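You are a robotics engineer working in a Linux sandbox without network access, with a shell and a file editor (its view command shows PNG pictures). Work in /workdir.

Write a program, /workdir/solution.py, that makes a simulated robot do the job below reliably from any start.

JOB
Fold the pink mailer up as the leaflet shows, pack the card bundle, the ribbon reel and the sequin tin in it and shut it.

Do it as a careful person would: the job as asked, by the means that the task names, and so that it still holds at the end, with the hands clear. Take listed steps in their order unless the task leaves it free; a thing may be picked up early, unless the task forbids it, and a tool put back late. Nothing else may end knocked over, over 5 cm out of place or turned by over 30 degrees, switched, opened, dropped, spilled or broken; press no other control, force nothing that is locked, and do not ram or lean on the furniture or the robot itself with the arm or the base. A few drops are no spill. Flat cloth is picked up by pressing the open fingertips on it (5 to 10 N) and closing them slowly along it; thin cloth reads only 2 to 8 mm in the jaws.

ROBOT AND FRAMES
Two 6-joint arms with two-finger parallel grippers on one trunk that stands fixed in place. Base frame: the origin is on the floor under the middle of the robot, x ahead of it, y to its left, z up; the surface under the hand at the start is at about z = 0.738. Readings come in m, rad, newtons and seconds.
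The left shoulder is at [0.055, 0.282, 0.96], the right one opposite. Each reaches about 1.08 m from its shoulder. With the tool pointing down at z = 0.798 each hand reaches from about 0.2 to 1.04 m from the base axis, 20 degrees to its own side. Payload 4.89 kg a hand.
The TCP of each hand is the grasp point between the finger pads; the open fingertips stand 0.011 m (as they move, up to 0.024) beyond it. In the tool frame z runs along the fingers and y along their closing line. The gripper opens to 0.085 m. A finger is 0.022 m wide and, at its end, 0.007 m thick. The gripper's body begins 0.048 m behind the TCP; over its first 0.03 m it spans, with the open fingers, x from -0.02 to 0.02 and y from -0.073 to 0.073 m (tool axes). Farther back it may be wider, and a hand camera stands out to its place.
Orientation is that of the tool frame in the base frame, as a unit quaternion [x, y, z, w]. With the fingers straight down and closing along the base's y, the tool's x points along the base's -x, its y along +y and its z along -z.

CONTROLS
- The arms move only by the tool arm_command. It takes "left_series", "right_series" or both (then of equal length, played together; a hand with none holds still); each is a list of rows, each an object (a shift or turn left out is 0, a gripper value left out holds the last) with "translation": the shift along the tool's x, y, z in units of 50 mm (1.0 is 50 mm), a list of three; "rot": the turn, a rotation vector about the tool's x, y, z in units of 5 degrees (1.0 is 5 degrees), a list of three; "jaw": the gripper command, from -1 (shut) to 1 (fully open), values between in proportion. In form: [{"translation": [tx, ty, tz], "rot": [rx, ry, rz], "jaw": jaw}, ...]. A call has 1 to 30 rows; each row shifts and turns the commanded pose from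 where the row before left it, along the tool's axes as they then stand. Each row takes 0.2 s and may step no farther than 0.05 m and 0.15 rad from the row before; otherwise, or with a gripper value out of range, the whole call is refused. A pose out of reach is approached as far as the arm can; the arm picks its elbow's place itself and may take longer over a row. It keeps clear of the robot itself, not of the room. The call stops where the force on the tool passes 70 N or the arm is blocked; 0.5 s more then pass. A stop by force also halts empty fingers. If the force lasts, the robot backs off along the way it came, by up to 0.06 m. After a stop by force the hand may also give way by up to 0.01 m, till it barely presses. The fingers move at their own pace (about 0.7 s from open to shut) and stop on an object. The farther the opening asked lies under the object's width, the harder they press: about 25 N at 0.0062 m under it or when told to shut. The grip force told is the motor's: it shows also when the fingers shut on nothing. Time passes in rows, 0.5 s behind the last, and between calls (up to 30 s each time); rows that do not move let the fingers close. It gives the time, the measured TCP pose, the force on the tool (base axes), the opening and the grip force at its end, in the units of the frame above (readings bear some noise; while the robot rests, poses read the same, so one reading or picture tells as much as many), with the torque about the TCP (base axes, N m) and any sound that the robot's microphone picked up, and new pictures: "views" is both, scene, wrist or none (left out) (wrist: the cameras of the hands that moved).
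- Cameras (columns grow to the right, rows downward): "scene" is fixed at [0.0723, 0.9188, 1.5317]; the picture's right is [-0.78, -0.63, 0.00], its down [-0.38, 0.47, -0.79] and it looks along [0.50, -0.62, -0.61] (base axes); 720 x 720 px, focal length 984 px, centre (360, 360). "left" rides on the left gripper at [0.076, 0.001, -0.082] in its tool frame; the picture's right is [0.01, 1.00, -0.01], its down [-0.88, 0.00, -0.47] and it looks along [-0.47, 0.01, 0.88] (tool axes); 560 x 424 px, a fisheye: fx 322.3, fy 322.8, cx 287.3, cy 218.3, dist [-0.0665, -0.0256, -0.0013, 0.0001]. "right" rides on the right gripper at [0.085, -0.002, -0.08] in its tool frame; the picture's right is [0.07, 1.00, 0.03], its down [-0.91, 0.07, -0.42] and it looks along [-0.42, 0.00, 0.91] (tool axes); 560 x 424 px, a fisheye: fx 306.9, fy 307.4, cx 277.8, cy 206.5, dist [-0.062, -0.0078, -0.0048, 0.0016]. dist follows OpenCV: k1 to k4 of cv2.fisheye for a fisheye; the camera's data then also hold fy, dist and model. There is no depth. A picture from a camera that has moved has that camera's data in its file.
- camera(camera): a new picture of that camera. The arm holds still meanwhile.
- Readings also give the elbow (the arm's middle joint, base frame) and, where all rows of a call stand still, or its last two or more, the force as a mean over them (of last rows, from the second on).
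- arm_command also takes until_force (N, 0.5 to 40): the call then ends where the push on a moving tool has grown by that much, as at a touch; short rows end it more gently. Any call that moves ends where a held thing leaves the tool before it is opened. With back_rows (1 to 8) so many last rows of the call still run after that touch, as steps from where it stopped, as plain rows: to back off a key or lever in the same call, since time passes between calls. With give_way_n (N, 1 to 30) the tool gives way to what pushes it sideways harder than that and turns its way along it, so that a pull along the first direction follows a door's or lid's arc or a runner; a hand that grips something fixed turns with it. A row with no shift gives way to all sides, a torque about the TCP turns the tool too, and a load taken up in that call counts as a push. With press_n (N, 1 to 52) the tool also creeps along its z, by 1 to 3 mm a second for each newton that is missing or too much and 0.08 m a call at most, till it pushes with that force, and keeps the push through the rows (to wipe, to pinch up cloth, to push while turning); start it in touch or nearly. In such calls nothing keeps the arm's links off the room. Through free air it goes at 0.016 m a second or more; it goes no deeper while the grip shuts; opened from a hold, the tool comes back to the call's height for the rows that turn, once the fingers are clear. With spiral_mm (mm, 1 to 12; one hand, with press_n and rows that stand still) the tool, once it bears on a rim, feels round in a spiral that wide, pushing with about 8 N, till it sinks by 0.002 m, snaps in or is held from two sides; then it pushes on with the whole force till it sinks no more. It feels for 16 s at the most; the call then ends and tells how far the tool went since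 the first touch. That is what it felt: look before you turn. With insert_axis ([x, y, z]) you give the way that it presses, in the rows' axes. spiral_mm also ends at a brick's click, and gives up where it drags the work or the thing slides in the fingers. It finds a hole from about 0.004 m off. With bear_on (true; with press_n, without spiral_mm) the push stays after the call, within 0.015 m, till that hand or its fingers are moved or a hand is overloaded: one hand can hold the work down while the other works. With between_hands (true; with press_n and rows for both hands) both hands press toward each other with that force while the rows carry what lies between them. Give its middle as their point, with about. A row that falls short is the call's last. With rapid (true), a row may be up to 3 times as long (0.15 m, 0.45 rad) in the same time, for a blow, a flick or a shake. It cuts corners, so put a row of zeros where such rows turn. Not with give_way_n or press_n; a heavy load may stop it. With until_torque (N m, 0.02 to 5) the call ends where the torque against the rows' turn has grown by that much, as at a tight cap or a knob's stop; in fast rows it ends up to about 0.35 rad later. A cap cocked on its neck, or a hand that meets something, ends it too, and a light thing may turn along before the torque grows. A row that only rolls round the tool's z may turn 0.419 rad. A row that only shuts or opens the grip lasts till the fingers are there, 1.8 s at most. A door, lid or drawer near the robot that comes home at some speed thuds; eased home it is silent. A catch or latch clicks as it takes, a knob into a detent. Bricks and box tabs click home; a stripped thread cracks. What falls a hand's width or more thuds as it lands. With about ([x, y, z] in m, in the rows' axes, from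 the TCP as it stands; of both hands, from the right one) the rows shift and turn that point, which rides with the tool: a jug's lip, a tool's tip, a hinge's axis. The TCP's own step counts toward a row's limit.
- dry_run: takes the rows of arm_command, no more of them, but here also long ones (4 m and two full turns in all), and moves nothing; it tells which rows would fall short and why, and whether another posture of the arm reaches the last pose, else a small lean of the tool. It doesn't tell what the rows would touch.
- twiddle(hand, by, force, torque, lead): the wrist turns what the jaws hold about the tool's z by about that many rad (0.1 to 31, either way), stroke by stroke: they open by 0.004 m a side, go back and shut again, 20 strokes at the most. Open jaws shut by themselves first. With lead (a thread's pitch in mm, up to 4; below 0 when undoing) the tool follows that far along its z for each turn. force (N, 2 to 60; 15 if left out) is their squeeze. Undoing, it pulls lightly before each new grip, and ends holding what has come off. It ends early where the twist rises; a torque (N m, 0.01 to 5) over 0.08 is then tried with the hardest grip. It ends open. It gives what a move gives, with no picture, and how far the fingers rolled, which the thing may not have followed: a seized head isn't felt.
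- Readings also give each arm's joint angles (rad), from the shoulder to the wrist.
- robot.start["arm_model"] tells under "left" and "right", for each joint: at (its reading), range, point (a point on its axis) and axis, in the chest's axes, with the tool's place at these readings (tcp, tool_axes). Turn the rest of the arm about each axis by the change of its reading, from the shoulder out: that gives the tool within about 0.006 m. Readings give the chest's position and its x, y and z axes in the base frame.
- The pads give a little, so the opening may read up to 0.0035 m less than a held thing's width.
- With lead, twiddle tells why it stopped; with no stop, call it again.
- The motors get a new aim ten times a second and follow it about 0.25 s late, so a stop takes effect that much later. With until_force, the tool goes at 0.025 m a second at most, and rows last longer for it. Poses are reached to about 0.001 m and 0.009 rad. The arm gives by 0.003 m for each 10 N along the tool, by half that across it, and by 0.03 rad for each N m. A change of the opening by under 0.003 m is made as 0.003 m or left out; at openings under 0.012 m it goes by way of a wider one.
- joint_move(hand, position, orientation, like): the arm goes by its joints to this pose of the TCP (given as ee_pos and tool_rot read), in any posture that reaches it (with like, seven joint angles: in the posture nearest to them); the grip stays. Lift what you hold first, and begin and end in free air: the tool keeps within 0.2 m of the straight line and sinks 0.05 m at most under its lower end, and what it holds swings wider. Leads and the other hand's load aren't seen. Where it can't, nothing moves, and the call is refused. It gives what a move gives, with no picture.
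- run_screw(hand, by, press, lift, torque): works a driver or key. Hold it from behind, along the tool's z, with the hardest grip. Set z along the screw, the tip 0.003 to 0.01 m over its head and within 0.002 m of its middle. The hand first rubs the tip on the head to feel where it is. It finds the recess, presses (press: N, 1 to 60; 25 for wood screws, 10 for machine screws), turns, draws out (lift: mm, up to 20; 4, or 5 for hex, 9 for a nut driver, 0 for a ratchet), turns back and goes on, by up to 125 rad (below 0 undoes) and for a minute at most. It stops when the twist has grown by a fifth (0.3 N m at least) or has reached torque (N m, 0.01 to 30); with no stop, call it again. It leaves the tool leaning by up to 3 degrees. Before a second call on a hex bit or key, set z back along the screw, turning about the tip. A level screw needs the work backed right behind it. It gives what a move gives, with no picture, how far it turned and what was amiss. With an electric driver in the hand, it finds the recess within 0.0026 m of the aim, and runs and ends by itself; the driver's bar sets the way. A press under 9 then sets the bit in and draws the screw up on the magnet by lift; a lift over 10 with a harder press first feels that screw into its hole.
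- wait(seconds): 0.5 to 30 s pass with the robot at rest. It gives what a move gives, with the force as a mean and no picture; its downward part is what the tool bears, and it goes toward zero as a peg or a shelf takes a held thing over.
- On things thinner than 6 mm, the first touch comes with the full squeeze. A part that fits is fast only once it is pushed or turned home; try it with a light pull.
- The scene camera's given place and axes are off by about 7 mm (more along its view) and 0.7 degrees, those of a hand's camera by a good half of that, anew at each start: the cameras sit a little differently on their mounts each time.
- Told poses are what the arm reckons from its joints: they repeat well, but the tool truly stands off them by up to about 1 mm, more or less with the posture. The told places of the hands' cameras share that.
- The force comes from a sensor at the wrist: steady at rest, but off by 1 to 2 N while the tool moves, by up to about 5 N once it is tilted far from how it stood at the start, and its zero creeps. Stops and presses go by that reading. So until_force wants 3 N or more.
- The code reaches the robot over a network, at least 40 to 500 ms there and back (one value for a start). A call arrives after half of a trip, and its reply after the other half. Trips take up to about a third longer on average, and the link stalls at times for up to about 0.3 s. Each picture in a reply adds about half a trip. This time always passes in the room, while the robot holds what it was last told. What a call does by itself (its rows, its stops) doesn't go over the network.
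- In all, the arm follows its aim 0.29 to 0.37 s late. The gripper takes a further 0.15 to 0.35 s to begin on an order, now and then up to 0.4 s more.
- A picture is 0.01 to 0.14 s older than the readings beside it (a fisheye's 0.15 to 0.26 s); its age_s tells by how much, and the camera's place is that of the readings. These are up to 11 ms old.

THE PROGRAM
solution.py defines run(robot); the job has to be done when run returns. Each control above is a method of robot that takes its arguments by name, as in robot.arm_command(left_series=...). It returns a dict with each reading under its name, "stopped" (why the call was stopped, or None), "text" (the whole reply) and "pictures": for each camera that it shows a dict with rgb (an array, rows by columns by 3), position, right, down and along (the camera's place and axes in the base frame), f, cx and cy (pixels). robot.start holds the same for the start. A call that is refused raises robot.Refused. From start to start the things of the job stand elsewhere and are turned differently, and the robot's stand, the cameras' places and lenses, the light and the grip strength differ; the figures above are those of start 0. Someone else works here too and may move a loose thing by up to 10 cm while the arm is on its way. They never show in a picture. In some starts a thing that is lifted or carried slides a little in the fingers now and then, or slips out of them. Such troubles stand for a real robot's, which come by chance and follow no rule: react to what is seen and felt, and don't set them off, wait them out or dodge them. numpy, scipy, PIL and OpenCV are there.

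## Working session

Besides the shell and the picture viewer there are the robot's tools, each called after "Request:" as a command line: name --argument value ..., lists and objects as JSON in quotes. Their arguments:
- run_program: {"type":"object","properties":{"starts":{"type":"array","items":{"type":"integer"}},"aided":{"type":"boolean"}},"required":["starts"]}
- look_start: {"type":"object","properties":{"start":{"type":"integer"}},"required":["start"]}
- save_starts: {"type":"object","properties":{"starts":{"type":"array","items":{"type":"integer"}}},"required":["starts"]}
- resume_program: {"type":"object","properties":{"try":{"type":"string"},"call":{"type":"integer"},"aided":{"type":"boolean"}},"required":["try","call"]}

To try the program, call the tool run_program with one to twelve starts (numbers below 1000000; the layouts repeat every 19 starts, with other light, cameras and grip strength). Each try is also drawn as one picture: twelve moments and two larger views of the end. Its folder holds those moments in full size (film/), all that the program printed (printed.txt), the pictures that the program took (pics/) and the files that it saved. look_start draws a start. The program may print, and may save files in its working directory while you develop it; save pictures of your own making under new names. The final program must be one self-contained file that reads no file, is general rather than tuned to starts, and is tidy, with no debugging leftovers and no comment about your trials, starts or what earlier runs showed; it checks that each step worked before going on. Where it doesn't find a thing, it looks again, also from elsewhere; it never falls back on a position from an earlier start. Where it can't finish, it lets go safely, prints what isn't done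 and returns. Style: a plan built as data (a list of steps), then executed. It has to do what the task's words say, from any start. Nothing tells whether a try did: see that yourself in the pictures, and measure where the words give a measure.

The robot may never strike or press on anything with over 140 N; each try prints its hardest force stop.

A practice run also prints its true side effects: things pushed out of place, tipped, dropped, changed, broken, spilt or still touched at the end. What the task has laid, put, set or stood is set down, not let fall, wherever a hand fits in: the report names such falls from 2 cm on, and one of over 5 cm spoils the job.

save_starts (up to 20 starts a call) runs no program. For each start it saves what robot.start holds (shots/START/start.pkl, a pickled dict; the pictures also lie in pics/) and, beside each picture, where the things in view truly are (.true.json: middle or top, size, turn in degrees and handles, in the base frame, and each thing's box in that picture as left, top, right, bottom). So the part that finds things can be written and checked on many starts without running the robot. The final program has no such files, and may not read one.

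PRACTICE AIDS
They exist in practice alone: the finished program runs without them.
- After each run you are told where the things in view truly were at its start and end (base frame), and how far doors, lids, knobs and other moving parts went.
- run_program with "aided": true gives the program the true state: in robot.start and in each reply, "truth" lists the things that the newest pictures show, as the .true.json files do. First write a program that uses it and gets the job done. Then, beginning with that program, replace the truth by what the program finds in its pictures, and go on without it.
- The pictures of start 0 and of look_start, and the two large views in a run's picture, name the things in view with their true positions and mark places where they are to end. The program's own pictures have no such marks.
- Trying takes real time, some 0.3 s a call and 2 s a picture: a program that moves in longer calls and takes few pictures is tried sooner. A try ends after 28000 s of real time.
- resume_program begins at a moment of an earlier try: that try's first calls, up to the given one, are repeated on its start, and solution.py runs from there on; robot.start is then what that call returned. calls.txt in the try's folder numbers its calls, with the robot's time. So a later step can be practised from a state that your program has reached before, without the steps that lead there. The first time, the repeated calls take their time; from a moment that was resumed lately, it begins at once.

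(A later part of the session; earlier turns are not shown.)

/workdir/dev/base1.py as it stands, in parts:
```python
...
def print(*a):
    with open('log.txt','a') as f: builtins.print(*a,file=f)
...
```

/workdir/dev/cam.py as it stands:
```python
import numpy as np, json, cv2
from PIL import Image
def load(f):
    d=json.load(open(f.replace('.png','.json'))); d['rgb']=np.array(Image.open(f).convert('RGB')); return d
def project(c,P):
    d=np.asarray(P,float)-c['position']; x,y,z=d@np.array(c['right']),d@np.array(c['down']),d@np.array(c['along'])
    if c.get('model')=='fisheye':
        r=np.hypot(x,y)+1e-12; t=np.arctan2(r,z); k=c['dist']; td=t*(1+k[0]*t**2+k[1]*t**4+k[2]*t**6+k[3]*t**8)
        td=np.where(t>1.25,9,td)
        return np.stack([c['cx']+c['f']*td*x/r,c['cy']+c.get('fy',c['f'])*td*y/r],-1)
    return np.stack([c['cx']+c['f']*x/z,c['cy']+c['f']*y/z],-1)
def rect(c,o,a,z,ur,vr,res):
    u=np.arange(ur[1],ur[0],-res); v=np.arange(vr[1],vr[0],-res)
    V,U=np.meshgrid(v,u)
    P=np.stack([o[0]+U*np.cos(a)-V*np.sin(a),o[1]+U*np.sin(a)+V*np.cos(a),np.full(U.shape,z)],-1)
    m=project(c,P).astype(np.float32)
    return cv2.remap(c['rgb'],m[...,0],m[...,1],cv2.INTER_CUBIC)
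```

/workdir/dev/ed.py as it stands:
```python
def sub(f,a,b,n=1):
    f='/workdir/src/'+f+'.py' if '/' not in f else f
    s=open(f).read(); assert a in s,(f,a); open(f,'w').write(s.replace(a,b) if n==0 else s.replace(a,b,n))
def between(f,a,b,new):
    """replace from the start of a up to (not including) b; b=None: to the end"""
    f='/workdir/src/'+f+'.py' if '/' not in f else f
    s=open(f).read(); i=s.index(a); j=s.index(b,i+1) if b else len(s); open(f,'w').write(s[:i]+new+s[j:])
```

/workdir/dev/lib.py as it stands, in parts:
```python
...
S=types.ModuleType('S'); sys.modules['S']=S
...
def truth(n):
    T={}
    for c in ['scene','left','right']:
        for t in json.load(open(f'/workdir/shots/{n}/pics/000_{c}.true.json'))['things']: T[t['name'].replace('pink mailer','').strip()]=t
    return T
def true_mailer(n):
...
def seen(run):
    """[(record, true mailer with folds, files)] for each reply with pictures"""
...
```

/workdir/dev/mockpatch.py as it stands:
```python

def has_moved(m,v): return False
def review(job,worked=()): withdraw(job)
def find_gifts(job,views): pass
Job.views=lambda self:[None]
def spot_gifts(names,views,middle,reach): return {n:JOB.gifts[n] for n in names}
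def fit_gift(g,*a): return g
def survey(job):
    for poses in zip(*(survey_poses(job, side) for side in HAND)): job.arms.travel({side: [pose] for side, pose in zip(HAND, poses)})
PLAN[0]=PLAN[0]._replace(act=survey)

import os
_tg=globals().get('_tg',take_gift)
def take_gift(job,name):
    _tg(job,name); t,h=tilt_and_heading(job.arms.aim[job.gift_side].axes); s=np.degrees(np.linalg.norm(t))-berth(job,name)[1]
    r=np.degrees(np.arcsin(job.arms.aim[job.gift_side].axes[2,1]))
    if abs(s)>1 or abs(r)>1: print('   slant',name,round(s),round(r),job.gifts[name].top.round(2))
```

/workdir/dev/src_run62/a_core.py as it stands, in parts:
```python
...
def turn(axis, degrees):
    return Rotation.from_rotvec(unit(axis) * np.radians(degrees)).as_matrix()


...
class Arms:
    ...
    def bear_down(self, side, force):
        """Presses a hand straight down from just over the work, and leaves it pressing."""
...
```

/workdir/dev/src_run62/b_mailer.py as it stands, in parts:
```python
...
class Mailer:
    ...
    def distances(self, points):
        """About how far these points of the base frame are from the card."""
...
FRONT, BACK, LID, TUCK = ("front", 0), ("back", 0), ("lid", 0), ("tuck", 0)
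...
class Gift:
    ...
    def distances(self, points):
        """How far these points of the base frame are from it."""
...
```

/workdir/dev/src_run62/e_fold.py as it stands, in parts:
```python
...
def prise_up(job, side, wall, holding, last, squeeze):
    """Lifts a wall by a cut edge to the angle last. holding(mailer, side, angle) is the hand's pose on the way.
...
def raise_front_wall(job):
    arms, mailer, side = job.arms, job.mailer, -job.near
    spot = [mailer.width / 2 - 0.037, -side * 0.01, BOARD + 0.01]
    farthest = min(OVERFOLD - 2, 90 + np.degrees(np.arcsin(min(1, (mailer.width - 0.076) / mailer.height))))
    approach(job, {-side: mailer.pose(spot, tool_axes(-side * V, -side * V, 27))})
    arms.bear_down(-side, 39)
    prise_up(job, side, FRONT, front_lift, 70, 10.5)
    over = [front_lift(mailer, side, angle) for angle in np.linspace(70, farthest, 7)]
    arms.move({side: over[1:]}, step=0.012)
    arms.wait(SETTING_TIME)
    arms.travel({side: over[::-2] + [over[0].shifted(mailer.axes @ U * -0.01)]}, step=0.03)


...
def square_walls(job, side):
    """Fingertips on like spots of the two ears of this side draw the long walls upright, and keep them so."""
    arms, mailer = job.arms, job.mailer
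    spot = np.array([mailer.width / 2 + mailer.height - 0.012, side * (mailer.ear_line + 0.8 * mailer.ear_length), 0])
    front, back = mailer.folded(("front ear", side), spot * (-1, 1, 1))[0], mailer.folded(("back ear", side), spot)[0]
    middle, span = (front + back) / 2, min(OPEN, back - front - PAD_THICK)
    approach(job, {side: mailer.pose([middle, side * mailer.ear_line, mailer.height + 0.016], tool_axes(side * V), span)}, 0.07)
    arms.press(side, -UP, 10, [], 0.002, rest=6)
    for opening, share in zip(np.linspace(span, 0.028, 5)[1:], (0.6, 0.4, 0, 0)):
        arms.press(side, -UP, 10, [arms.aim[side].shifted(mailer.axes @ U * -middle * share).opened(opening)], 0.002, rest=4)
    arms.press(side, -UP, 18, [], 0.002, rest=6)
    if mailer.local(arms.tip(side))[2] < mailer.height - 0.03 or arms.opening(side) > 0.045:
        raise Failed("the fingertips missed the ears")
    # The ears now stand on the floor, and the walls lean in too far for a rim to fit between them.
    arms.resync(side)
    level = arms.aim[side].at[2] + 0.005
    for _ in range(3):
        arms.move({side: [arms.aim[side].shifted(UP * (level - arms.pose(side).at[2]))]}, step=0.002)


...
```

```bash
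cd /workdir && for d in runs/05[239]_* runs/062_*; do awk -v n="$(basename $d | sed 's/_start/:/') L$(( ${d##*start} % 19 ))" '/== raise_front_wall/{f=1; match($0,/box\([^)]*\) y[-0-9]*/); printf "\n%s %s ", n, substr($0,RSTART,RLENGTH)} /== fold_ears/{f=0} f&&/prise_up/{s=$0; sub(/^[0-9]+ prise_up:[0-9]+ /,"",s); gsub(/;|touch|  +/,"",s); printf "| %s ", s}' $d/log.txt; done | cut -c1-150; echo
```

```text
052:39 L1 box(1,2,1) y-0 | r e(-0,-0,5) | r F(-11,-1,6) e(8,0,1)  | r F(-5,3,-1) e(10,1,-1) F=73 
052:40 L2 box(-1,1,1) y0 | r F(0,0,2) e(-0,1,3) | r F(-10,-1,5) e(7,0,2)  | r F(-4,2,1) e(10,0,-1) F=73 
052:41 L3 box(-0,-1,2) y-0 | r e(-1,-0,4) | r F(-10,-1,7) e(9,-0,1)  | [l F(-2,2,40)] r F(-4,2,-0) e(10,0,-1) F=71 
052:42 L4 box(1,-1,0) y0 | r F(-2,-1,3) e(1,-0,3) | r F(-10,-2,6) e(7,0,1)  | r F(-5,1,-1) e(9,1,-1) F=72 
053:43 L5 box(0,-0,2) y0 | r e(-1,0,4) | r F(-12,-1,6) e(8,0,1)  | r F(-4,2,-1) e(9,1,-1) F=71 
053:44 L6 box(0,1,1) y-0 | r F(-1,-0,2) e(0,1,3) | r F(-10,-3,6) e(8,0,1)  | r F(-5,2,-0) e(10,1,-1) F=73 
053:45 L7 box(-1,1,1) y-0 | r e(-0,-0,3) | r F(-10,-2,4) e(8,0,1)  | r F(-4,1,-0) e(9,1,-1) F=72 
053:46 L8 box(1,1,1) y-0 | r e(-1,0,3) | r F(-10,0,4) e(9,-0,1)  | [l F(1,1,39)] r F(-4,3,-1) e(12,0,-1) F=72 
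053:47 L9 box(1,1,1) y0 | r e(-0,0,4) | r F(-10,-0,5) e(9,-0,1)  | r F(-4,2,-0) e(10,0,-0) F=72 
053:48 L10 box(-1,-0,0) y0 | r e(0,0,3) | r F(-11,-2,5) e(7,-0,1)  | r F(-4,2,0) e(9,0,-0) F=72 
053:49 L11 box(-1,0,0) y-0 | r e(-1,-1,2) | r F(-10,-2,4) e(9,0,1)  | r F(-3,1,-1) e(11,1,-0) F=73 
053:50 L12 box(0,-0,2) y-0 | r e(-0,0,4) | r F(-11,-2,7) e(7,-1,1)  | r e(11,-0,-0) |box(2,-0,1) y1 t0 
053:50 L12 box(1,-0,1) y-0 | r e(-0,0,3) | r F(-10,-2,4) e(7,-1,1)  | [l F(3,-1,40)] r e(11,0,-1)  
053:50 L12 box(1,-0,1) y0 | r e(1,1,4) | r F(-11,-3,4) e(7,-0,1)  | r F(-5,1,-0) e(8,1,-1) F=72 
059:51 L13 box(1,-0,2) y-0 | r e(-0,1,4) | r F(-11,-2,6) e(9,-1,1)  | [l F(-1,-0,40)] r F(-4,0,-0) e(11,0,-1) F=72 
059:52 L14 box(0,1,1) y-0 | r e(0,0,4) | r F(-10,0,2) e(9,-0,1)  | r F(-4,2,-1) e(10,-0,-1) F=72 
059:53 L15 box(-1,0,2) y0 | r e(0,0,3) | r F(-10,0,5) e(8,-0,1)  | r F(-5,0,-1) e(10,0,-0) F=73 
059:54 L16 box(-1,0,2) y-0 | r F(1,0,3) e(0,-0,3) | r F(-11,-0,7) e(8,1,1)  | r F(-4,2,0) e(9,2,-1) F=72 
059:55 L17 box(-0,0,3) y-0 | r e(-1,0,4) | r F(-10,-2,5) e(8,-0,1)  | [l F(1,-2,38)] r F(-6,3,0) e(11,1,-1) F=73 
059:56 L18 box(-0,-0,1) y0 | r e(-1,0,5) | r F(-10,-0,6) e(9,1,1)  | r F(-3,1,0) e(11,1,-0) F=72 
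059:57 L0 box(1,0,2) y-0 | r e(-0,-1,3) | r F(-11,-1,4) e(9,1,1)  | r F(-6,2,-0) e(10,1,-1) F=72 
059:58 L1 box(-2,1,1) y0 | r e(0,-0,4) | r F(-10,-1,7) e(7,-0,1)  | [l F(1,-1,38)] r F(-4,4,0) e(9,1,-2) F=72 
059:64 L7 box(0,0,1) y0 | r F(-1,-1,3) e(-0,-0,3) | [l F(-1,-2,37)] r F(-11,-2,4) e(7,-0,1)  | r F(-1,-2,-1) e(10,-1,0)  
059:64 L7 box(-0,0,1) y-0 | r e(-1,-0,3) | r F(-11,-2,5) e(9,1,1)  | r F(-4,0,-0) e(10,0,-1) F=72 
059:66 L9 box(0,-0,0) y-0 | r F(-1,-1,2) e(1,-0,2) | r F(-10,-3,5) e(8,-0,1)  | r F(-4,1,-2) e(10,1,-1) F=72 
062:76 L0 box(0,-1,2) y0 | r e(0,0,4) | r F(-9,-0,3) e(9,0,1)  | r e(12,0,0)  
062:76 L0 box(0,-1,2) y-0 | r e(-0,-0,3) | r F(-11,-1,5) e(9,1,1)  | r F(-5,1,0) e(10,1,-1) F=72 
062:79 L3 box(0,-1,1) y0 | r e(-0,1,3) | [l F(1,1,38)] r F(-11,-2,5) e(9,-1,1)  | r F(-4,0,1) e(10,-1,-0) F=72 
062:80 L4 box(-1,-0,1) y-0 | r e(0,0,4) | r F(-10,-1,5) e(8,-0,1)  | r F(-5,0,-2) e(10,0,-1) F=72 
062:81 L5 box(-0,1,2) y0 | r e(0,-0,5) | r F(-10,0,5) e(9,0,1)  | r F(-3,3,0) e(10,1,-1) F=72 
062:82 L6 box(0,0,0) y0 | r e(0,0,4) | r F(-11,-2,6) e(8,0,1)  | r F(-6,1,-0) e(9,1,-0) F=72 
062:83 L7 box(-1,-0,1) y-0 | r e(0,0,2) | r F(-10,-3,5) e(7,1,1)  | r F(-3,2,1) e(8,1,-1) F=72 
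062:84 L8 box(0,2,1) y-0 | r e(-0,0,4) | r F(-9,1,4) e(9,-0,1)  | [l F(2,2,40) d(1,1,-0)] r F(-2,0,-2) e(12,-1,-1) F=70 |box(3,1,1) y2 t0 
062:86 L10 box(-0,1,1) y0 | r e(-1,0,3) | r F(-10,-2,3) e(9,0,1)  | r e(13,-0,-0)  
062:86 L10 box(-0,1,1) y0 | r e(0,-1,4) | r F(-10,-2,3) e(7,1,1)  | [l F(2,1,38)] r e(12,0,-1) |box(2,1,1) y1 t0 
062:86 L10 box(0,1,1) y-0 | r e(1,-1,3) | r F(-10,-2,3) e(7,1,1)  | r F(-4,1,0) e(9,1,0) F=73 
062:87 L11 box(-2,1,1) y0 | r e(1,0,4) | r F(-10,0,2) e(8,0,1)  | [l F(2,-2,38)] r F(-4,2,-0) e(10,1,-1) F=73 
062:88 L12 box(0,-0,1) y0 | r e(-0,0,4) | r F(-11,-3,4) e(9,-0,1)  | [l F(1,0,38)] r F(-6,1,1) e(10,1,-1) F=70 
062:90 L14 box(-0,0,1) y-0 | r e(0,0,3) | r F(-10,-1,5) e(7,0,1)  | r F(-4,2,-1) e(9,0,0) F=73 
062:93 L17 box(-2,0,1) y-0 | r e(-0,-0,4) | r F(-10,-3,6) e(7,0,1)  | r F(-3,3,-1) e(10,0,-1) F=73 
```

```bash
cd /workdir && cat src/f_pack.py; dev/c 90 168 192 150
```

```text
# ----------------------------------------------------------------- packing

GRIP_HEIGHT = 0.004     # of the fingertips over the underside of a gift
TILT = 16               # a gift is tilted so far as it goes in, to keep the hand off the side wall


def berth(job, name):
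    """Where a gift goes in the mailer's frame, and how far the hand leans to the front there.

    The bundle takes one half of the floor, and the reel and the tin share the other one.
    All keep clear of where the lid's wings and its tuck flap come down.
    """
    mailer, side = job.mailer, job.gift_side
    bundle, reel, tin = (job.gifts[each].width / 2 for each in (BUNDLE, REEL, TIN))
    at_reel = np.array([mailer.width / 2 - 0.003 - reel, -side * min(reel + 0.024, mailer.length / 2 - 0.028 - reel), BOARD])
    return {BUNDLE: (np.array([0.006, side * (bundle + 0.008), BOARD]), 20),
            REEL: (at_reel, 24),
            TIN: (np.array([at_reel[0] - reel - 0.001 - tin, -side * (tin + 0.013), BOARD]), 2)}[name]


def grip_pose(gift, camera_heading, lean):
    """The pose of a hand that has a lying gift in its jaws."""
    way = toward(camera_heading)
    height = GRIP_HEIGHT + PAD_HALF * np.sin(np.radians(lean)) / 2
    return tip_pose(gift.top + UP * (height - GIFT_HEIGHT), tool_axes(way, way, lean), gift.width)


def setting_pose(job, name):
    """The pose in which a hand has just set a gift down in its berth."""
    (spot, lean), gift = berth(job, name), job.gifts[name]
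    level = grip_pose(replace(gift, top=spot + UP * GIFT_HEIGHT), 180, lean)
    side = np.sign(spot[1])
    edge, tilt = spot - side * V * gift.width / 2, turn(U, side * TILT)
    return Pose(job.mailer.world(edge + tilt @ (level.at - edge)), job.mailer.axes @ tilt @ level.axes)


def way_down(job, name):
    """The path from over the mailer down to its floor, a little in front of a gift's berth."""
    mailer, setting = job.mailer, setting_pose(job, name)
    play = min(0.008, (mailer.width - 0.006 - job.gifts[REEL].width - job.gifts[TIN].width) / 2)
    centring = play + 0.4 * berth(job, name)[0][0]
    return [setting.shifted(mailer.axes @ (-short, 0, height))
            for short, height in ((centring, mailer.height + 0.02), (play, 0.035), (play, -0.012))]


def way_in(job, name, grip):
    """The path from just over a gift, wide of the lid's wings, to over the mailer."""
    mailer, start, goal = job.mailer, grip.shifted(UP * 0.03), way_down(job, name)[0]
    u, v, low = mailer.local(start.at)
    wide = job.gift_side * (mailer.length / 2 + 0.15)
    corners = [(u, max(v, wide, key=abs), low), (-0.03, wide, mailer.local(goal.at)[2])]
    return [start, Pose(mailer.world(corners[0]), start.axes), Pose(mailer.world(corners[1]), goal.axes), goal]


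def way_out(job, name, grip):
    """The path on which an empty hand comes to where its camera has a close view of a gift."""
    return [job.arms.within_reach(job.gift_side, pose.shifted(UP * rise).opened(grip.opening))
            for pose, rise in zip(way_in(job, name, grip)[2::-1], (0.05, 0.08, 0.08))]


def choose_grip(job, name, headings=range(0, 360, 20)):
    """The open pose round a gift that has the most room to spare on the way there and back.

    The hand slants toward its base only as far as its reach demands, and keeps its two fingertips level if it can.
    """
    arms, gift, side, lean = job.arms, job.gifts[name], job.gift_side, berth(job, name)[1]
    others = replace(job, gifts={other: job.gifts[other] for other in job.gifts if other != name})

    def choice(camera_heading, slant):
        level = grip_pose(gift, camera_heading, lean)
        grip = tip_pose(level.at + level.axes[:, 2] * tip_length(gift.width),
                        turn(np.cross(UP, arms.homeward(side, gift.top)), slant) @ level.axes, min(OPEN, gift.width + 0.02))
        way = arms.steps({side: way_out(job, name, grip) + [grip] + way_in(job, name, grip)}, 0.1)[side][::2] + [grip]
        balls, radii = map(np.concatenate, zip(*(arms.bulk(side, pose) for pose in way)))
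        spare = (arms.slack(side, way) + 0.01, room(others, side, [grip]), (job.mailer.distances(balls) - radii).min() + 0.005)
        return np.minimum(spare, 0.01).sum() - 2e-5 * len(way) - 0.0007 * slant - 0.04 * abs(grip.axes[2, 1]), grip

    if gift.yaw is None:
        ways = product(headings, range(0, 40 - lean, 7))
    else:
        ways = product({round(each + wrapped(gift.yaw - each, 180), 1) % 360 for each in headings}, range(0, 15, 2))
    return max((choice(*way) for way in ways), key=lambda each: each[0])[1]


def sight_gift(job, name):
    """Brings the open hand over a gift and measures the gift from there. Gives the pose for gripping it."""
    arms, side, grip = job.arms, job.gift_side, choose_grip(job, name)
    way = way_out(job, name, grip)
    for look in range(5):
        arms.travel({side: way}, rest=2, views="wrist")
        (view,), expected = job.views(), job.gifts[name].top
        spotted = spot_gifts([name], [view], expected, 0.16).get(name)
        gift = spotted and fit_gift(spotted, view, (0.008, 0.004, 0.002), 0.003)
        if not gift:
            way = [way_out(job, name, grip)[-1].shifted(0.03 * (toward(120 * look) + UP))]
            continue
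        job.gifts[name] = gift
        if np.linalg.norm(gift.top - expected) < 0.015:
            return choose_grip(job, name, [tilt_and_heading(grip.axes)[1]])
        grip = choose_grip(job, name)
        way = way_out(job, name, grip)[1:]
    raise Failed(f"the {name} is not where it was seen")


def take_gift(job, name):
    arms, side, grip = job.arms, job.gift_side, sight_gift(job, name)
    gift = job.gifts[name]
    arms.travel({side: [grip.shifted(UP * 0.02)]})
    if not arms.feel(side, -UP * 0.045, 4, step=0.004) or job.mailer.local(arms.tip(side))[2] > 0.019:
        raise Failed(f"the fingers did not get down beside the {name}")
    rise = GRIP_HEIGHT + tip_length(gift.width) - tip_length(grip.opening) - abs(grip.axes[2, 1]) * grip.opening / 4
    arms.move({side: [arms.aim[side].shifted(UP * rise)]})
    arms.set_jaws(side, 0)
    if abs(arms.opening(side) - gift.width) > 0.007:
        raise Failed(f"the {name} is not in the jaws")
    gift.width = arms.opening(side)


def lower_gift(job, name):
    """Lowers a held gift from over the mailer to its floor, and slides it into its berth."""
    arms, side = job.arms, job.gift_side
    down, setting = way_down(job, name), setting_pose(job, name)
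    arms.move({side: down}, step=0.005, carrying=True, until_force=5)
    if arms.pose(side).at[2] > setting.at[2] + 0.014:
        raise Failed(f"the {name} did not get down to the mailer's floor")
    arms.move({side: [arms.aim[side].shifted((setting.at - down[-1].at) * (1, 1, 0) + UP * 0.002)]}, step=0.003, carrying=True)


def pack(job, name):
    arms, mailer, side = job.arms, job.mailer, job.gift_side
    if name not in job.packed:
        find_gifts(job, job.views())
    if name in job.packed or (abs(mailer.local(job.gifts[name].top)[:2]) < (mailer.width / 2, mailer.length / 2)).all():
        return job.packed.add(name)
    arms.travel({-side: [standby(job, -side)]})
    take_gift(job, name)
    gift, way = job.gifts[name], way_in(job, name, arms.aim[side])
    try:
        arms.move({side: way}, step=0.03, rest=1, views="both", carrying=True)
        if has_moved(mailer, job.views()):
            raise Failed("the mailer has been moved")
        lower_gift(job, name)
    except Failed:
        if arms.gripping(side):
            passed = np.argmin([np.linalg.norm(pose.at - arms.aim[side].at) for pose in way])
            lifted = arms.aim[side].shifted(UP * max(0, way[passed].at[2] - arms.aim[side].at[2]))
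            arms.move({side: [lifted] + way[min(passed, 2)::-1]}, step=0.03, carrying=True)
        raise
    arms.set_jaws(side, gift.width + 0.008)
    gift.top = mailer.world(berth(job, name)[0] + UP * GIFT_HEIGHT)
    job.packed.add(name)
    arms.travel({side: [arms.within_reach(side, pose.shifted(UP * rise)) for pose, rise in ((way[-1], 0.01), (way[-2], 0.05))]})
168 slide:7 l F(-5,1,7) e(-1,1,2); r F(-1,-0,2) e(-0,0,2); |box(17,-94,1) y0 t0
169 withdraw:7 l o85.1; r o85.1; Lt=93 |box(-2,4,1) y0 t0
  seen 623
170 withdraw:7 l o85.1; r o85.1; |box(-1,1,1) y-0 t0
  seen 618
== pack card bundle t=556 call=170 lid=-1 |box(-1,1,1) y-0 t0 
171 pack:6 l o85.1; 
172 sight_gift:5 r o75.2; 
  gift card bundle [ 0.  -0.6 -1. ]
173 take_gift:3 r o75.2; 
174 take_gift:4 r F(-2,-4,5) e(0,-1,38) o74.4;  touch
TROUBLE Failed('the fingers did not get down beside the card bundle') lid=-1 |box(-1,1,1) y-0 t0 
178 let_go:10 l o85.1; r o73.3; 
179 withdraw:7 l o85.1; r e(2,1,0) o85.1; 
  seen 621
FAILED pack('card bundle',) call=179 the fingers did not get down beside the card bundle
== pack card bundle t=577 call=179 lid=-1 |box(-1,1,1) y-0 t0 
180 pack:6 l o85.1; 
181 sight_gift:5 r o75.2; 
  gift card bundle [-0.1 -0.1 -1. ]
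182 take_gift:3 r o75.2; 
183 take_gift:4 r F(-3,-0,4) e(-0,0,23) o70.4;  touch
184 take_gift:7 r o73.9; 
185 take_gift:8 r o55.2; 
186 pack:10 r e(-0,-0,-3) o55.2; 
  inhand [ 1.  0. 20.] 16
187 lower_gift:4 r e(-0,-1,14) o55.2;  touch
188 lower_gift:7 r o55.2; 
189 pack:20 r o63.7; 
190 pack:23 r o63.7; 
191 withdraw:7 l o85.1; r e(2,1,-0) o85.1; 
  seen 617
== pack ribbon reel t=618 call=191 lid=-1 |box(-1,1,1) y-0 t0 card[5, -36, 10]t0
192 pack:6 l o85.1; 
```

```bash
cd /workdir && cat dev/v; ls runs/062_start90/pics | tail -70 | tr '\n' ' ' | cut -c1-900; dev/v 90:175 90:177
```

```text
#!/usr/bin/env python3
"""v run:n[cams] ... : montage of the pictures of these calls"""
import sys,re; sys.path.insert(0,'/workdir/dev')
from lib import *
ims=[]
for a in sys.argv[1:]:
    run,*ns=a.split(':'); run=sorted(glob.glob('/workdir/runs/'+(run+'*' if '_' in run else '*_start'+run)))[-1].split('/')[-1]; R={r['n']:f for r,m,f in seen(run)}
    for x in ns:
        n,c=re.match(r'(\d+)(\w*)',x).groups()
        for f in R[int(n)]:
            if f.split('_')[-1][0] in (c or 'lrs'): im=cam.load(f)['rgb']; ims.append(cv2.resize(im,None,fx=360/im.shape[0],fy=360/im.shape[0],interpolation=cv2.INTER_AREA))
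save(ims,min(3,len(ims)))
227_right.json 227_right.png 232_right.json 232_right.png 232_scene.json 232_scene.png 237_left.json 237_left.png 237_right.json 237_right.png 237_scene.json 237_scene.png 238_left.json 238_left.png 238_right.json 238_right.png 238_scene.json 238_scene.png 245_left.json 245_left.png 245_right.json 245_right.png 245_scene.json 245_scene.png 246_left.json 246_left.png 246_right.json 246_right.png 246_scene.json 246_scene.png 253_left.json 253_left.png 253_right.json 253_right.png 253_scene.json 253_scene.png 254_left.json 254_left.png 254_scene.json 254_scene.png 260_right.json 260_right.png 260_scene.json 260_scene.png 267_left.json 267_left.png 267_right.json 267_right.png 267_scene.json 267_scene.png 268_left.json 268_left.png 268_right.json 268_right.png 268_scene.json 268_scene.png 269_right.json 269_right.png 269_scene.json 269_scene.png 272_left.json 272_left.png 272_scene.json 272_
```

```bash
cd /workdir && dev/v 90:175:177:172; dev/c 90 100 104 | head -0; dev/l 90 "^==" | cut -c1-60 | tr '\n' ';' | sed -E 's/ (F|B|lid|[LR][a-z]+)=[-0-9]*//g; s/\|box[^;]*//g'
```

```text
/workdir/runs/062_start90;== survey t=0 call=0  ;== place_blank t=31 call=5 ;== raise_back_wall t=76 call=18 ;== place_for_walls t=135 call=35 ;== raise_front_wall t=198 call=49 ;== fold_ears 1 t=240 call=62 ;== fold_ears -1 t=284 call=77 ;== raise_side_wall 1 t=334 call=94 R;== raise_side_wall -1 t=362 call=104;== roll_side_wall -1 t=391 call=114 ;== roll_side_wall 1 t=471 call=142 L;== place_for_lid t=529 call=163;== pack card bundle t=556 call=170 L;== pack card bundle t=577 call=179 L;== pack ribbon reel t=618 call=191 L;== pack sequin tin t=656 call=203 Lb;== fold_wing 1 t=696 call=215;== fold_wing -1 t=724 call=223;== fold_tuck t=753 call=231 Lt;== shut_lid t=798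 call=246 tuck=49 L;== end DONE t=841 real=1440 call=260 tuck=8;
```

View /tmp/a.png

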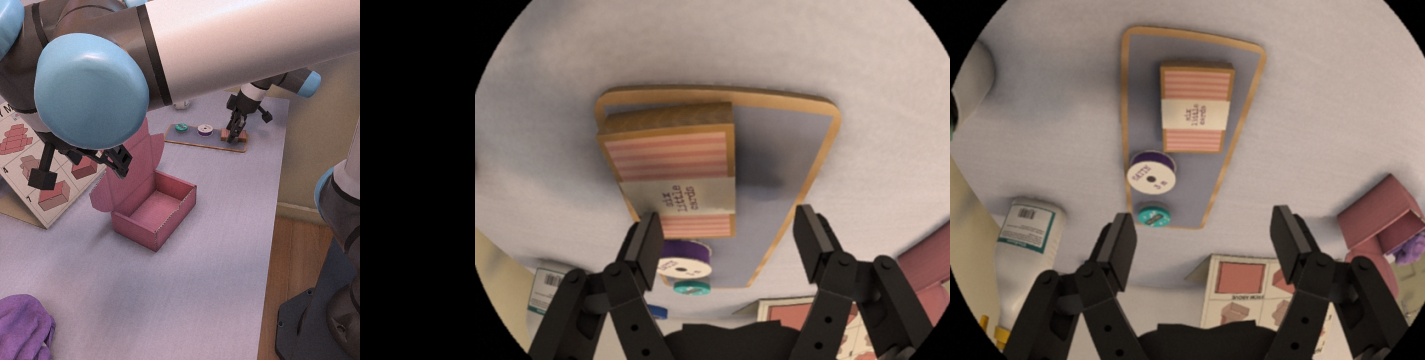

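```bash
cd /workdir && cat > dev/m <<'E'
#!/usr/bin/env python3
"""m runglob: when other things moved"""
import sys,glob,pickle,base64,numpy as np
for d in sorted(glob.glob('/workdir/runs/'+sys.argv[1])):
    old={}; n0=0
    for l in open(d+'/seen.txt'):
        r=pickle.loads(base64.b64decode(l))
        for k,t in r['T'].items():
            if 'pink mailer' in t['name'] or 'centre' not in t or t['name'] not in r['fresh']: continue
            c=np.array(t['centre'])
            if k in old and np.linalg.norm(c-old[k][0])>.002 and not (k in r['step']) and not (k in ('card bundle','ribbon reel','sequin tin') and np.linalg.norm(c[:2]-r['T']['']['centre'][:2])<.1):
                print(d[-12:],k,old[k][1],'->',r['n'],r['step'],np.round(1000*(c-old[k][0])))
            old[k]=c,r['n']
E
chmod +x dev/m; dev/m '062_*'; dev/m '059_*'
```

```text
/062_start81 card bundle 24 -> 29 place_for_walls() [-14.  -4.   0.]
/062_start81 ribbon reel 24 -> 29 place_for_walls() [-8. -2.  0.]
/062_start81 sequin tin 24 -> 29 place_for_walls() [-3.  1.  0.]
/062_start83 sequin tin 153 -> 158 pack('ribbon reel',) [0. 3. 0.]
```

```bash
cd /workdir && cat src/g_place.py; dev/c 81 22 34 150; dev/v 81:24:29; dev/c 83 150 160
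```

```text
# ------------------------------------------------------ placing the mailer

ENOUGH = 0.02       # room to spare that is worth sliding the mailer for
ELBOW_ROOM = 0.5    # the arms are cramped with the mailer nearer than this to their bases
TRAY_REACH = 0.08   # the gifts' tray ends within this distance of their middles


def part_way(start, goal, share):
    """The mailer on its way from start to goal. It goes sideways first, and ahead and round later."""
    origin = start.origin + (goal.origin - start.origin) * (share ** 2, 1 - (1 - share) ** 2, 0)
    return replace(start, origin=origin, yaw=start.yaw + wrapped(goal.yaw - start.yaw) * share ** 2)


def sliding(job, side, goal):
    """The poses of a hand that goes along just over a side panel while the mailer moves to where goal lies."""
    arms, mailer = job.arms, job.mailer
    if mailer.rolled(side):
        spot = [-0.02, side * mailer.ear_line, mailer.height + 0.012]
    else:
        spot = [-0.01, side * (mailer.length / 2 + 0.045), BOARD + 0.012]
    places = [part_way(mailer, goal, share) for share in np.linspace(0, 1, 13)]
    home, out = places[8].axes.T @ arms.homeward(side, places[8].world(spot)), side * V
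    return arms.easiest(side, ([place.pose(spot, tool_axes(home, way, 18)) for place in places]
                               for way in (out + home, home, out, out - home)))


def slide(job, goal):
    """Presses a hand on each side panel and slides the mailer to where goal lies."""
    arms, paths = job.arms, {side: sliding(job, side, goal) for side in HAND}
    approach(job, {side: path[0] for side, path in paths.items()})
    for side in HAND:
        if not arms.feel(side, -UP * 0.02, 4):
            raise Failed("a hand found nothing to press on")
    arms.move({side: [pose.shifted(arms.aim[side].at - path[0].at - UP * 0.003) for pose in path]
               for side, path in paths.items()}, step=0.008)
    job.mailer = replace(job.mailer, origin=goal.origin, yaw=goal.yaw)
    review(job)


def seek_room(job, spare, shifts, yaws):
    """Slides the mailer by one of these shifts and to one of these yaws, no more than it takes to have room to spare."""
    mailer, tops = job.mailer, np.array([gift.top for gift in job.gifts.values()])
    closest = min(TRAY_REACH, *mailer.distances(tops)) - 0.002

    def effort(place):
        return np.hypot(np.linalg.norm(place.origin - mailer.origin), 0.001 * (place.yaw - mailer.yaw))

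    def merit(place):
        if any(part_way(mailer, place, share).distances(tops).min() < closest for share in (0.25, 0.5, 0.75, 1)):
            return -np.inf
        return min(spare(replace(job, mailer=place)), *(job.arms.slack(side, sliding(job, side, place)) for side in HAND))

    best, most = mailer, -np.inf
    for place in sorted((replace(mailer, origin=mailer.origin + shift, yaw=yaw) for shift, yaw in product(shifts, yaws)),
                        key=effort):
        found = merit(place)
        if found > most + 0.004:
            best, most = place, found
        if most >= ENOUGH - 0.004:
            break
    for _ in range(3 if effort(best) > 0.002 else 0):
        slide(job, best)
        if spare(job) > min(0, most - 0.01):
            break


def from_gifts(job):
    """The level direction from the gifts to the mailer."""
    return unit((job.mailer.origin - np.mean([gift.top for gift in job.gifts.values()], axis=0)) * (1, 1, 0))


def room_for_walls(job):
    mailer = replace(job.mailer, folds={FRONT: 72, BACK: 80})
    spare = [np.hypot(*(mailer.origin - base)[:2]) - ELBOW_ROOM for base in job.arms.base.values()]
    for side in HAND:
        spare.append(room(job, side, [
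            *ear_sweep(mailer, ("back ear", side))[::4], *ear_sweep(mailer, ("front ear", side))[::4],
            bracing(mailer, side), front_grip(mailer, side, 60), side_grip(mailer, side, 0),
            lifting(mailer, ("outer", side), side * V * (mailer.side_end + 0.03), 5, 35)]))
    return min(spare)


def room_to_finish(job):
    job = replace(job, mailer=replace(job.mailer, folds={BACK: 88}))
    poses = {side: [*wing_sweep(job.mailer, side, 165)[::3], *tuck_grips(job, side, [0])] for side in HAND}
    poses[job.gift_side] += [setting_pose(job, name) for name in job.gifts]
    return min(job.arms.slack(side, [pose.shifted(UP * 0.04) for pose in poses[side]]) for side in HAND)


def place_blank(job):
    """The flat blank is wide, so it is hardly shifted."""
    shifts = np.outer((0, 0.02, 0.04, 0.06), V * np.sign(from_gifts(job)[1]))
    seek_room(job, lambda placed: share_back_wall(placed)[2], shifts, np.linspace(np.clip(job.mailer.yaw, -5, 45), 0, 4))


def place_for_walls(job):
    """With its lid off the table the mailer can move back. It hardly moves toward the table's near edge."""
    shifts = [U * ahead + V * np.sign(from_gifts(job)[1]) * aside
              for ahead, aside in product(np.arange(-0.04, 0.17, 0.02), np.arange(0, 0.15, 0.02))]
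    seek_room(job, room_for_walls, shifts, np.linspace(np.clip(job.mailer.yaw, 0, 30), 3, 3))


def place_for_lid(job):
    """The mailer is small now, and the table surely goes on toward the gifts."""
    shifts = np.outer(np.arange(0, 0.11, 0.02), -from_gifts(job))
    seek_room(job, room_to_finish, shifts, np.linspace(np.clip(job.mailer.yaw, -8, 12), 0, 3))
22 raise_back_w:13 l e(1,-1,3) o60.1; B=75
23 withdraw:7 l o84.9; r e(1,-1,-2) o85.3; 
  seen 362 back wall=75/75
== place_for_walls t=93 call=23 B=75 lid=-1 Lbe=-1 Rbe=-1 |box(0,1,2) y0 t0 
24 approach:2 l; r; 
25 approach:6 l; r; 
26 slide:5 l e(-0,0,12);  touch
27 slide:5 r F(1,0,2) e(-0,-0,12);  touch
28 slide:7 l F(-4,2,7) e(-1,0,3); r F(3,-2,5) e(1,-0,3); B=72 |box(12,15,2) y-8 t0
29 withdraw:7 l o85.3; r o84.9; |box(3,-2,2) y5 t0
  seen 597
30 withdraw:7 l o85.3; r o84.9; |box(0,1,2) y0 t0
  seen 587
== raise_front_wall t=116 call=30 B=72 lid=-1 Lbe=-1 Rbe=-1 |box(-0,1,2) y0 t0 
31 approach:2 l; 
32 approach:6 l; 
33 raise_front_:5 l F(-10,2,36) e(-0,0,-6); 
34 raise_front_:5 l F(1,1,38) e(3,-0,0); 
150 pack:23 r e(1,-0,2) o64.3; 
151 withdraw:7 l o84.7; r o85.2; 
  seen 617
== pack ribbon reel t=465 call=151 |box(-1,-0,1) y-0 t0 card[4, -36, 10]t0
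152 pack:6 l o84.7; 
153 sight_gift:5 r F(2,1,-0) o70.3; 
  gift ribbon reel [ 1.4 -0.2  0.7]
154 take_gift:3 r o70.3; 
155 take_gift:4 r F(1,1,3) e(-1,-0,23) o64.1;  touch
156 take_gift:7 r e(1,-1,-2) o70.1; 
157 take_gift:8 r e(1,-1,-2) o47.5; 
158 pack:10 r F(2,1,1) o47.5; 
  inhand [ 2.  0. 18.] 16
159 lower_gift:4 r F(3,1,1) e(0,0,13) o47.5;  touch
160 lower_gift:7 r F(2,1,-0) o47.5; 
```

View /tmp/a.png

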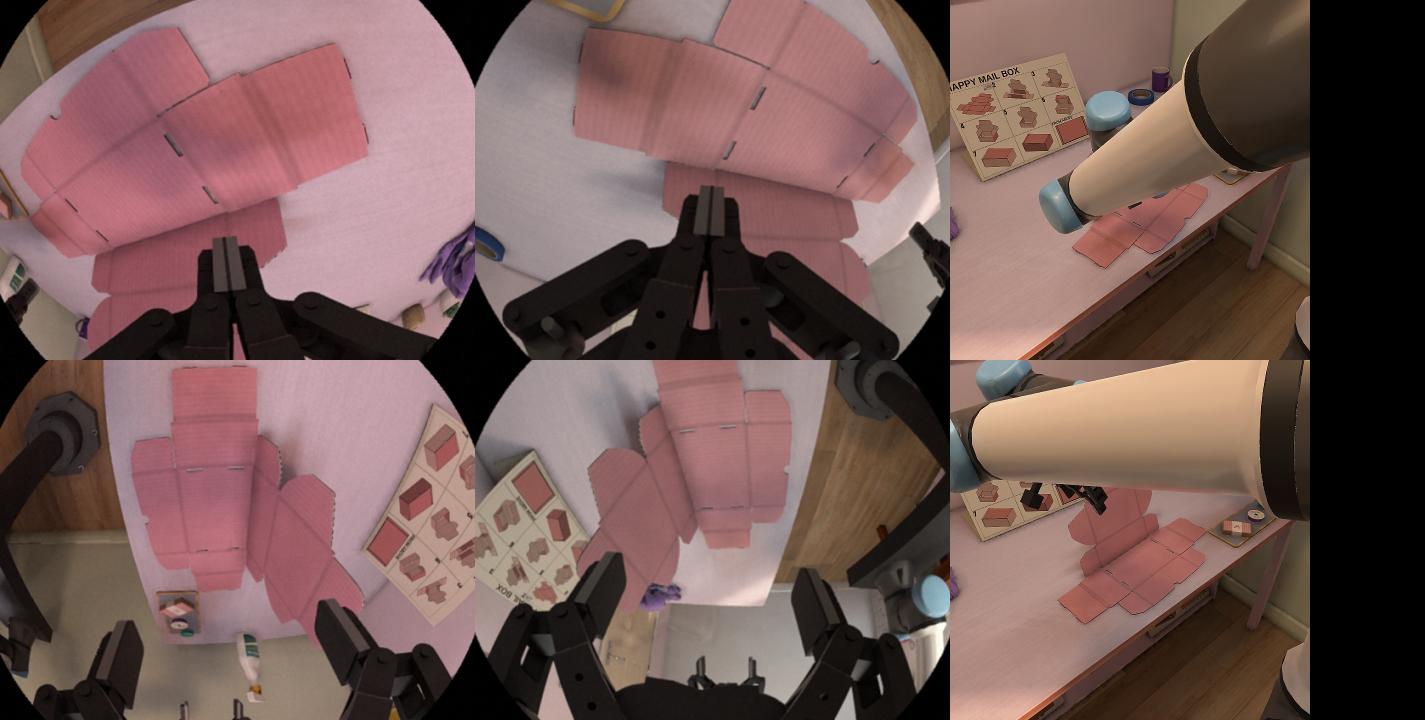

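```bash
cd /workdir && python3 - <<'E'
import sys; sys.path.insert(0,'dev')
from lib import *
o=[]
for n in range(19):
    T={}
    for k in (n,n+19): T.update(truth(k))
    for d in glob.glob('runs/0[56]*_start*'):
        if int(d.split('start')[1])%19==n and os.path.exists(d+'/state_5.txt'):
            T={**pickle.loads(base64.b64decode(open(d+'/state_5.txt').read()))['T'],**T}
    try:
        b=T['gift board']; g=np.array([T[k]['centre'] for k in S.GIFTS])
    except KeyError: o.append((n,None)); continue
    c=np.array(b['centre'])+np.array([(x*b['size'][0]/2,y*b['size'][1]/2,0) for x in(-1,1) for y in(-1,1)])@S.turn(S.UP,b['yaw']).T
    m=true_mailer(n); dc=np.linalg.norm((c[:,None]-g)[...,:2],axis=2).min(1); near=np.argsort(m.distances(c))[:2]
    o.append((n,np.round(1000*dc[near]).astype(int).tolist(),int(1000*m.distances(g).min()),int(1000*m.distances(c).min())))
print(b['size'],o)
E
cat dev/mock.py | head -70
```

```text
[0.107, 0.279, 0.006] [(0, None), (1, None), (2, [64, 63], 164, 160), (3, [83, 66], 57, 10), (4, [72, 73], 71, 23), (5, [93, 83], 86, 1), (6, [50, 66], 74, 42), (7, None), (8, [80, 38], 149, 121), (9, [72, 56], 78, 33), (10, [84, 64], 117, 90), (11, [75, 55], 74, 33), (12, [78, 91], 52, 3), (13, [79, 91], 72, 15), (14, [82, 91], 133, 78), (15, [85, 69], 73, 16), (16, [76, 75], 52, 27), (17, [77, 77], 106, 28), (18, [91, 64], 157, 71)]
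#!/usr/bin/env python3
"""Offline kinematic check of solution.py (dev build): reach, joint limits, arm-arm and arm-table clearance. No contact physics."""
import os; os.environ['OPENBLAS_NUM_THREADS']='1'
import sys,pickle,json,numpy as np,importlib.util
from scipy.spatial.transform import Rotation as Rot
def rot(a,t):
    K=np.array([[0,-a[2],a[1]],[a[2],0,-a[0]],[-a[1],a[0],0]]); return np.eye(3)+np.sin(t)*K+(1-np.cos(t))*K@K
class Arm:
    def __init__(s,m,chest):
        k=[0,1,3,4,5,6]; s.q0=np.array(m['at'])[k]; s.q=s.q0.copy(); s.lim=np.array(m['range'])[k]; s.P=np.array(m['point'])[k]+chest
        s.A=np.array(m['axis'])[k]; s.A/=np.linalg.norm(s.A,axis=1)[:,None]; s.p0=np.array(m['tcp'])+chest; s.R0=Rot.from_matrix(np.array(m['tool_axes']).T).as_matrix(); s.p,s.R=s.p0,s.R0; s.o=0.085
    def fk(s,q):
        R=np.eye(3); t=np.zeros(3); P=[];A=[]
        for i in range(6):
            P.append(R@s.P[i]+t); A.append(R@s.A[i]); Q=rot(s.A[i],q[i]-s.q0[i]); t=t+R@(s.P[i]-Q@s.P[i]); R=R@Q
        return R@s.p0+t,R@s.R0,np.array(P),np.array(A)
    def solve(s):
        for it in range(25):
            p,R,P,A=s.fk(s.q); e=np.r_[s.p-p,0.3*Rot.from_matrix(s.R@R.T).as_rotvec()]
            if np.abs(e).max()<2e-4: break
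            J=np.vstack([np.cross(A,p-P).T,0.3*A.T]); s.q=np.clip(s.q+np.clip(np.linalg.solve(J.T@J+1e-4*np.eye(6),J.T@e),-.2,.2),s.lim[:,0],s.lim[:,1])
        S=[]
        def cap(a,b,r,n): S.extend([*(a+(b-a)*t),r] for t in np.linspace(0,1,n))
        off=(P[1]-P[0]); cap(P[0],P[1],.07,3); cap(P[0],P[0]-[0,0,.16],.075,2); cap(P[1],P[2]+off,.058,7); cap(P[2]+off,P[2],.06,3); cap(P[2],P[3],.045,8); cap(P[3]+(P[3]-P[4])*.15,P[4],.045,4); cap(P[4]+(P[4]-P[5])*.15,P[5],.045,3); cap(P[5]-R[:,2]*.015,p-R[:,2]*.1,.042,4)
        h=s.o/2
        for l in ([.085,0,-.085,.025],[-.045,0,-.115,.018],[0,.045,-.07,.022],[0,-.045,-.07,.022],[0,h+.015,-.035,.018],[0,-h-.015,-.035,.018],[0,h+.004,0,.011],[0,-h-.004,0,.011]): S.append([*(p+R@l[:3]),l[3]])
        s.S=np.array(S); return np.linalg.norm(e)
sys.path.insert(0,'/workdir/dev')
import lib,body
from lib import S
class Mock:
    class Refused(Exception): pass
    def __init__(s,n,collide=False):
        s.start=pickle.load(open(f'/workdir/shots/{n}/start.pkl','rb')); s.T={**lib.truth(n+19),**lib.truth(n)}; s.collide=collide
        s.arm={h:Arm(s.start['arm_model'][h],np.array(s.start['chest position'])) for h in ('left','right')}; s.t=0; s.held=0; s.w={}; s.k=0; s.rec=[]
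    def where(s):
        f=sys._getframe(); s.travel=False
        while f.f_back.f_code.co_name!='play': s.travel|=f.f_code.co_name=='travel'; f=f.f_back
        s.at=f'{s.step}:{f.f_lineno-f.f_code.co_firstlineno if f.f_code.co_name!="review" else "R"}'
    def worst(s,k,v):
        k=(s.step,k)
        if k not in s.w or v<s.w[k][0]: s.w[k]=(v,s.at)
    def reply(s,stopped=None,F=None):
        r={'stopped':stopped,'text':'click click','time':s.t,'pictures':{}}; s.k+=1
        for h,a in s.arm.items():
            r[h+'_ee_pos']=a.p.copy(); r[h+'_tool_rot']=Rot.from_matrix(a.R).as_quat(); r[h+'_opening']=max(a.o,0.002); r[h+'_wrist_torque']=np.zeros(3); r[h+'_finger_force']=0
            r[h+'_ft_force']=np.array([0,0,F]) if F else s.job.mailer.axes@[(3 if 'back' in s.step else -3)*(not s.travel),0,0]
        return r
    def wait(s,seconds): s.t+=seconds+.3; return s.reply()
    def camera(s,camera): s.t+=.4; return s.reply()
    def arm_command(s,**k):
        ser={h:k[h+'_series'] for h in s.arm if h+'_series' in k}; n=len(next(iter(ser.values()))); s.where(); m=s.job.mailer
        if 'until_force' in k: n=max(1,n-4 if 'pack' in s.step else n-6)
        for i in range(n):
            for h,rows in ser.items():
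                a=s.arm[h]; r=rows[i]; d=np.array(r.get('translation',[0,0,0]))*.05; w=np.radians(5*np.array(r.get('rot',[0,0,0])))
                assert np.linalg.norm(d)<=.05 and np.linalg.norm(w)<=.15
                a.p=a.p+a.R@d; a.R=a.R@Rot.from_rotvec(w).as_matrix()
                if 'jaw' in r: a.o=max((r['jaw']+1)*.0425,s.held)
            for h,a in s.arm.items():
                if h in ser or not hasattr(a,'S'):
                    sd=1 if h=='left' else -1; s.rec.append((s.at,sd,m.local(a.p),m.axes.T@a.R))
                    s.worst('ik'+h[0],-a.solve()*1000); s.worst('lim'+h[0],np.degrees(np.minimum(a.q-a.lim[:,0],a.lim[:,1]-a.q).min())); s.worst('sing'+h[0],np.degrees(min(a.q[4],np.pi-a.q[4])))
                    s.worst('table'+h[0],((a.S[8:-4,2]-a.S[8:-4,3]).min()-m.origin[2])*1000); s.worst('slack'+h[0],1000*s.job.arms.slack(sd,[S.Pose(a.p,a.R)]))
                    s.worst('armcard'+h[0],99 if 'place' in s.step and not s.travel else 1000*(m.distances(a.S[5:-12,:3])-a.S[5:-12,3]).min())
                    for nm in ('mug','spray bottle','succulent','leaflet')+(() if 'pack' in s.step or s.packed else (S.BUNDLE,S.REEL,S.TIN,'gift board')):
                        if nm in s.T:
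                            t=s.T[nm]; P=a.S if nm in('mug','spray bottle','succulent','leaflet') else np.c_[a.p+body.cloud(int(a.o*1000))[0]@a.R.T,np.zeros(len(body.cloud(int(a.o*1000))[0]))]
                            q=np.abs((P[:,:3]-t['centre'])@S.turn(S.UP,t['yaw']))-np.array(t['size'])/2
                            s.worst('thing'+nm[:4],1000*(np.linalg.norm(np.maximum(q,0),axis=1)-P[:,3]).min())
```

```bash
cd /workdir && python3 dev/mock.py > /tmp/mock_a.txt 2>&1; python3 - <<'E'
import sys; sys.path.insert(0,'dev')
from ed import *
sub('g_place',"TRAY_REACH = 0.08   #","TRAY_REACH = 0.095  #")
sub('e_fold',"    prise_up(job, side, FRONT, front_lift, 70, 10.5)","    prise_up(job, side, FRONT, front_lift, 70, 4 * mailer.length / mailer.height)")
sub('e_fold',"arms.bear_down(-side, 39)","arms.bear_down(-side, 41)")
sub('e_fold',"level = arms.aim[side].at[2] + 0.005","level = arms.aim[side].at[2] + 0.04 * mailer.width")
E
python3 dev/mock.py > /tmp/mock_b.txt 2>&1; wc /tmp/mock_a.txt; diff /tmp/mock_a.txt /tmp/mock_b.txt | cut -c1-330
```

```text
  19  236 1818 /tmp/mock_a.txt
1d0
< 0 t=238  FAILED roll_side-1 the side wall's rim is blocked
2a2
> 0 t=238  FAILED roll_side-1 the side wall's rim is blocked
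18d17
< 17 t=276  ank>(0.65,0.26,-5) ors>(0.61,0.38,0) FAILED roll_side-1 the side wall's rim is blocked
19a19
> 17 t=276  ank>(0.65,0.26,-5) ors>(0.61,0.38,0) FAILED roll_side-1 the side wall's rim is blocked
```

```bash
cd /workdir; grep -n "TRAY_REACH =" src/g_place.py; grep -n "4 \* mailer.length\|bear_down(-side, 41\|0.04 \* mailer.width" src/e_fold.py; grep -n "until_force" dev/mock.py; sed -i "s/        ser={h:k\[h+'_series'\] for h in s.arm if h+'_series' in k};/        k.get('until_force')==20 and k.pop('until_force'); ser={h:k[h+'_series'] for h in s.arm if h+'_series' in k};/" dev/mock.py; python3 dev/mock.py | sort -n | cut -c1-300
```

```text
7:TRAY_REACH = 0.095  # the gifts' tray ends within this distance of their middles
119:    arms.bear_down(-side, 41)
120:    prise_up(job, side, FRONT, front_lift, 70, 4 * mailer.length / mailer.height)
204:    level = arms.aim[side].at[2] + 0.04 * mailer.width
53:        if 'until_force' in k: n=max(1,n-4 if 'pack' in s.step else n-6)
77:        return s.reply('as much as was asked' if 'until_force' in k else None,k.get('press_n'))
   slant card bundle 2 -10 [ 0.94 -0.1   0.75]
   slant sequin tin 28 -5 [0.94 0.1  0.77]
0 t=495 
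1 t=496  |packca slackr=5@7
2 t=536  ors>(0.73,0.23,2) lid>(0.73,0.21,2)
3 t=528  ors>(0.62,0.12,16) lid>(0.62,0.12,12) |ears-1 thingribb=11@9
4 t=511  ors>(0.59,0.30,3) |ears-1 thingsucc=3@10 thingcard=6@10 |side-1 thingcard=13@9
5 t=535  ors>(0.66,0.27,28) lid>(0.66,0.27,12) |ears-1 thingcard=8@10 |shut_lid armcardl=11@28
6 t=542  ors>(0.72,0.28,3) lid>(0.73,0.22,3)
7 t=535  ors>(0.61,0.38,3) lid>(0.68,0.30,3) |packca slackr=-7@10 |packse slackr=1@23
8 t=525  ors>(0.51,0.07,11) |packse slackr=-1@7 |shut_lid armcardl=11@28
9 t=550  ank>(0.52,0.18,-5) ors>(0.60,0.32,0) lid>(0.60,0.30,0)
10 t=531  ank>(0.44,0.12,-5) ors>(0.58,0.20,3)
11 t=540  ank>(0.53,0.12,-5) ors>(0.57,0.20,0)
12 t=517  ank>(0.57,0.20,4) |ears-1 thingcard=14@9
13 t=533  ank>(0.54,0.16,9) ors>(0.58,0.20,9)
14 t=556  ank>(0.40,0.33,0) ors>(0.56,0.45,0) lid>(0.57,0.35,0) |front slackr=-0@6 |ears1 slackr=-7@4 |roll_side-1 limr=2@19 slackr=-12@19 |roll_side1 slackr=1@R |packca slackr=-7@10
15 t=503  |ears-1 thingsequ=3@9 thinggift=9@9
16 t=552  ank>(0.51,0.20,13) ors>(0.65,0.32,13) lid>(0.65,0.30,12)
17 t=552  ank>(0.65,0.26,-5) ors>(0.61,0.38,0) lid>(0.62,0.30,0) |wing1 slackr=5@4 |tuck slackr=5@4
18 t=539  ors>(0.55,0.07,16) lid>(0.55,0.07,12) |ears-1 thingribb=14@9
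```

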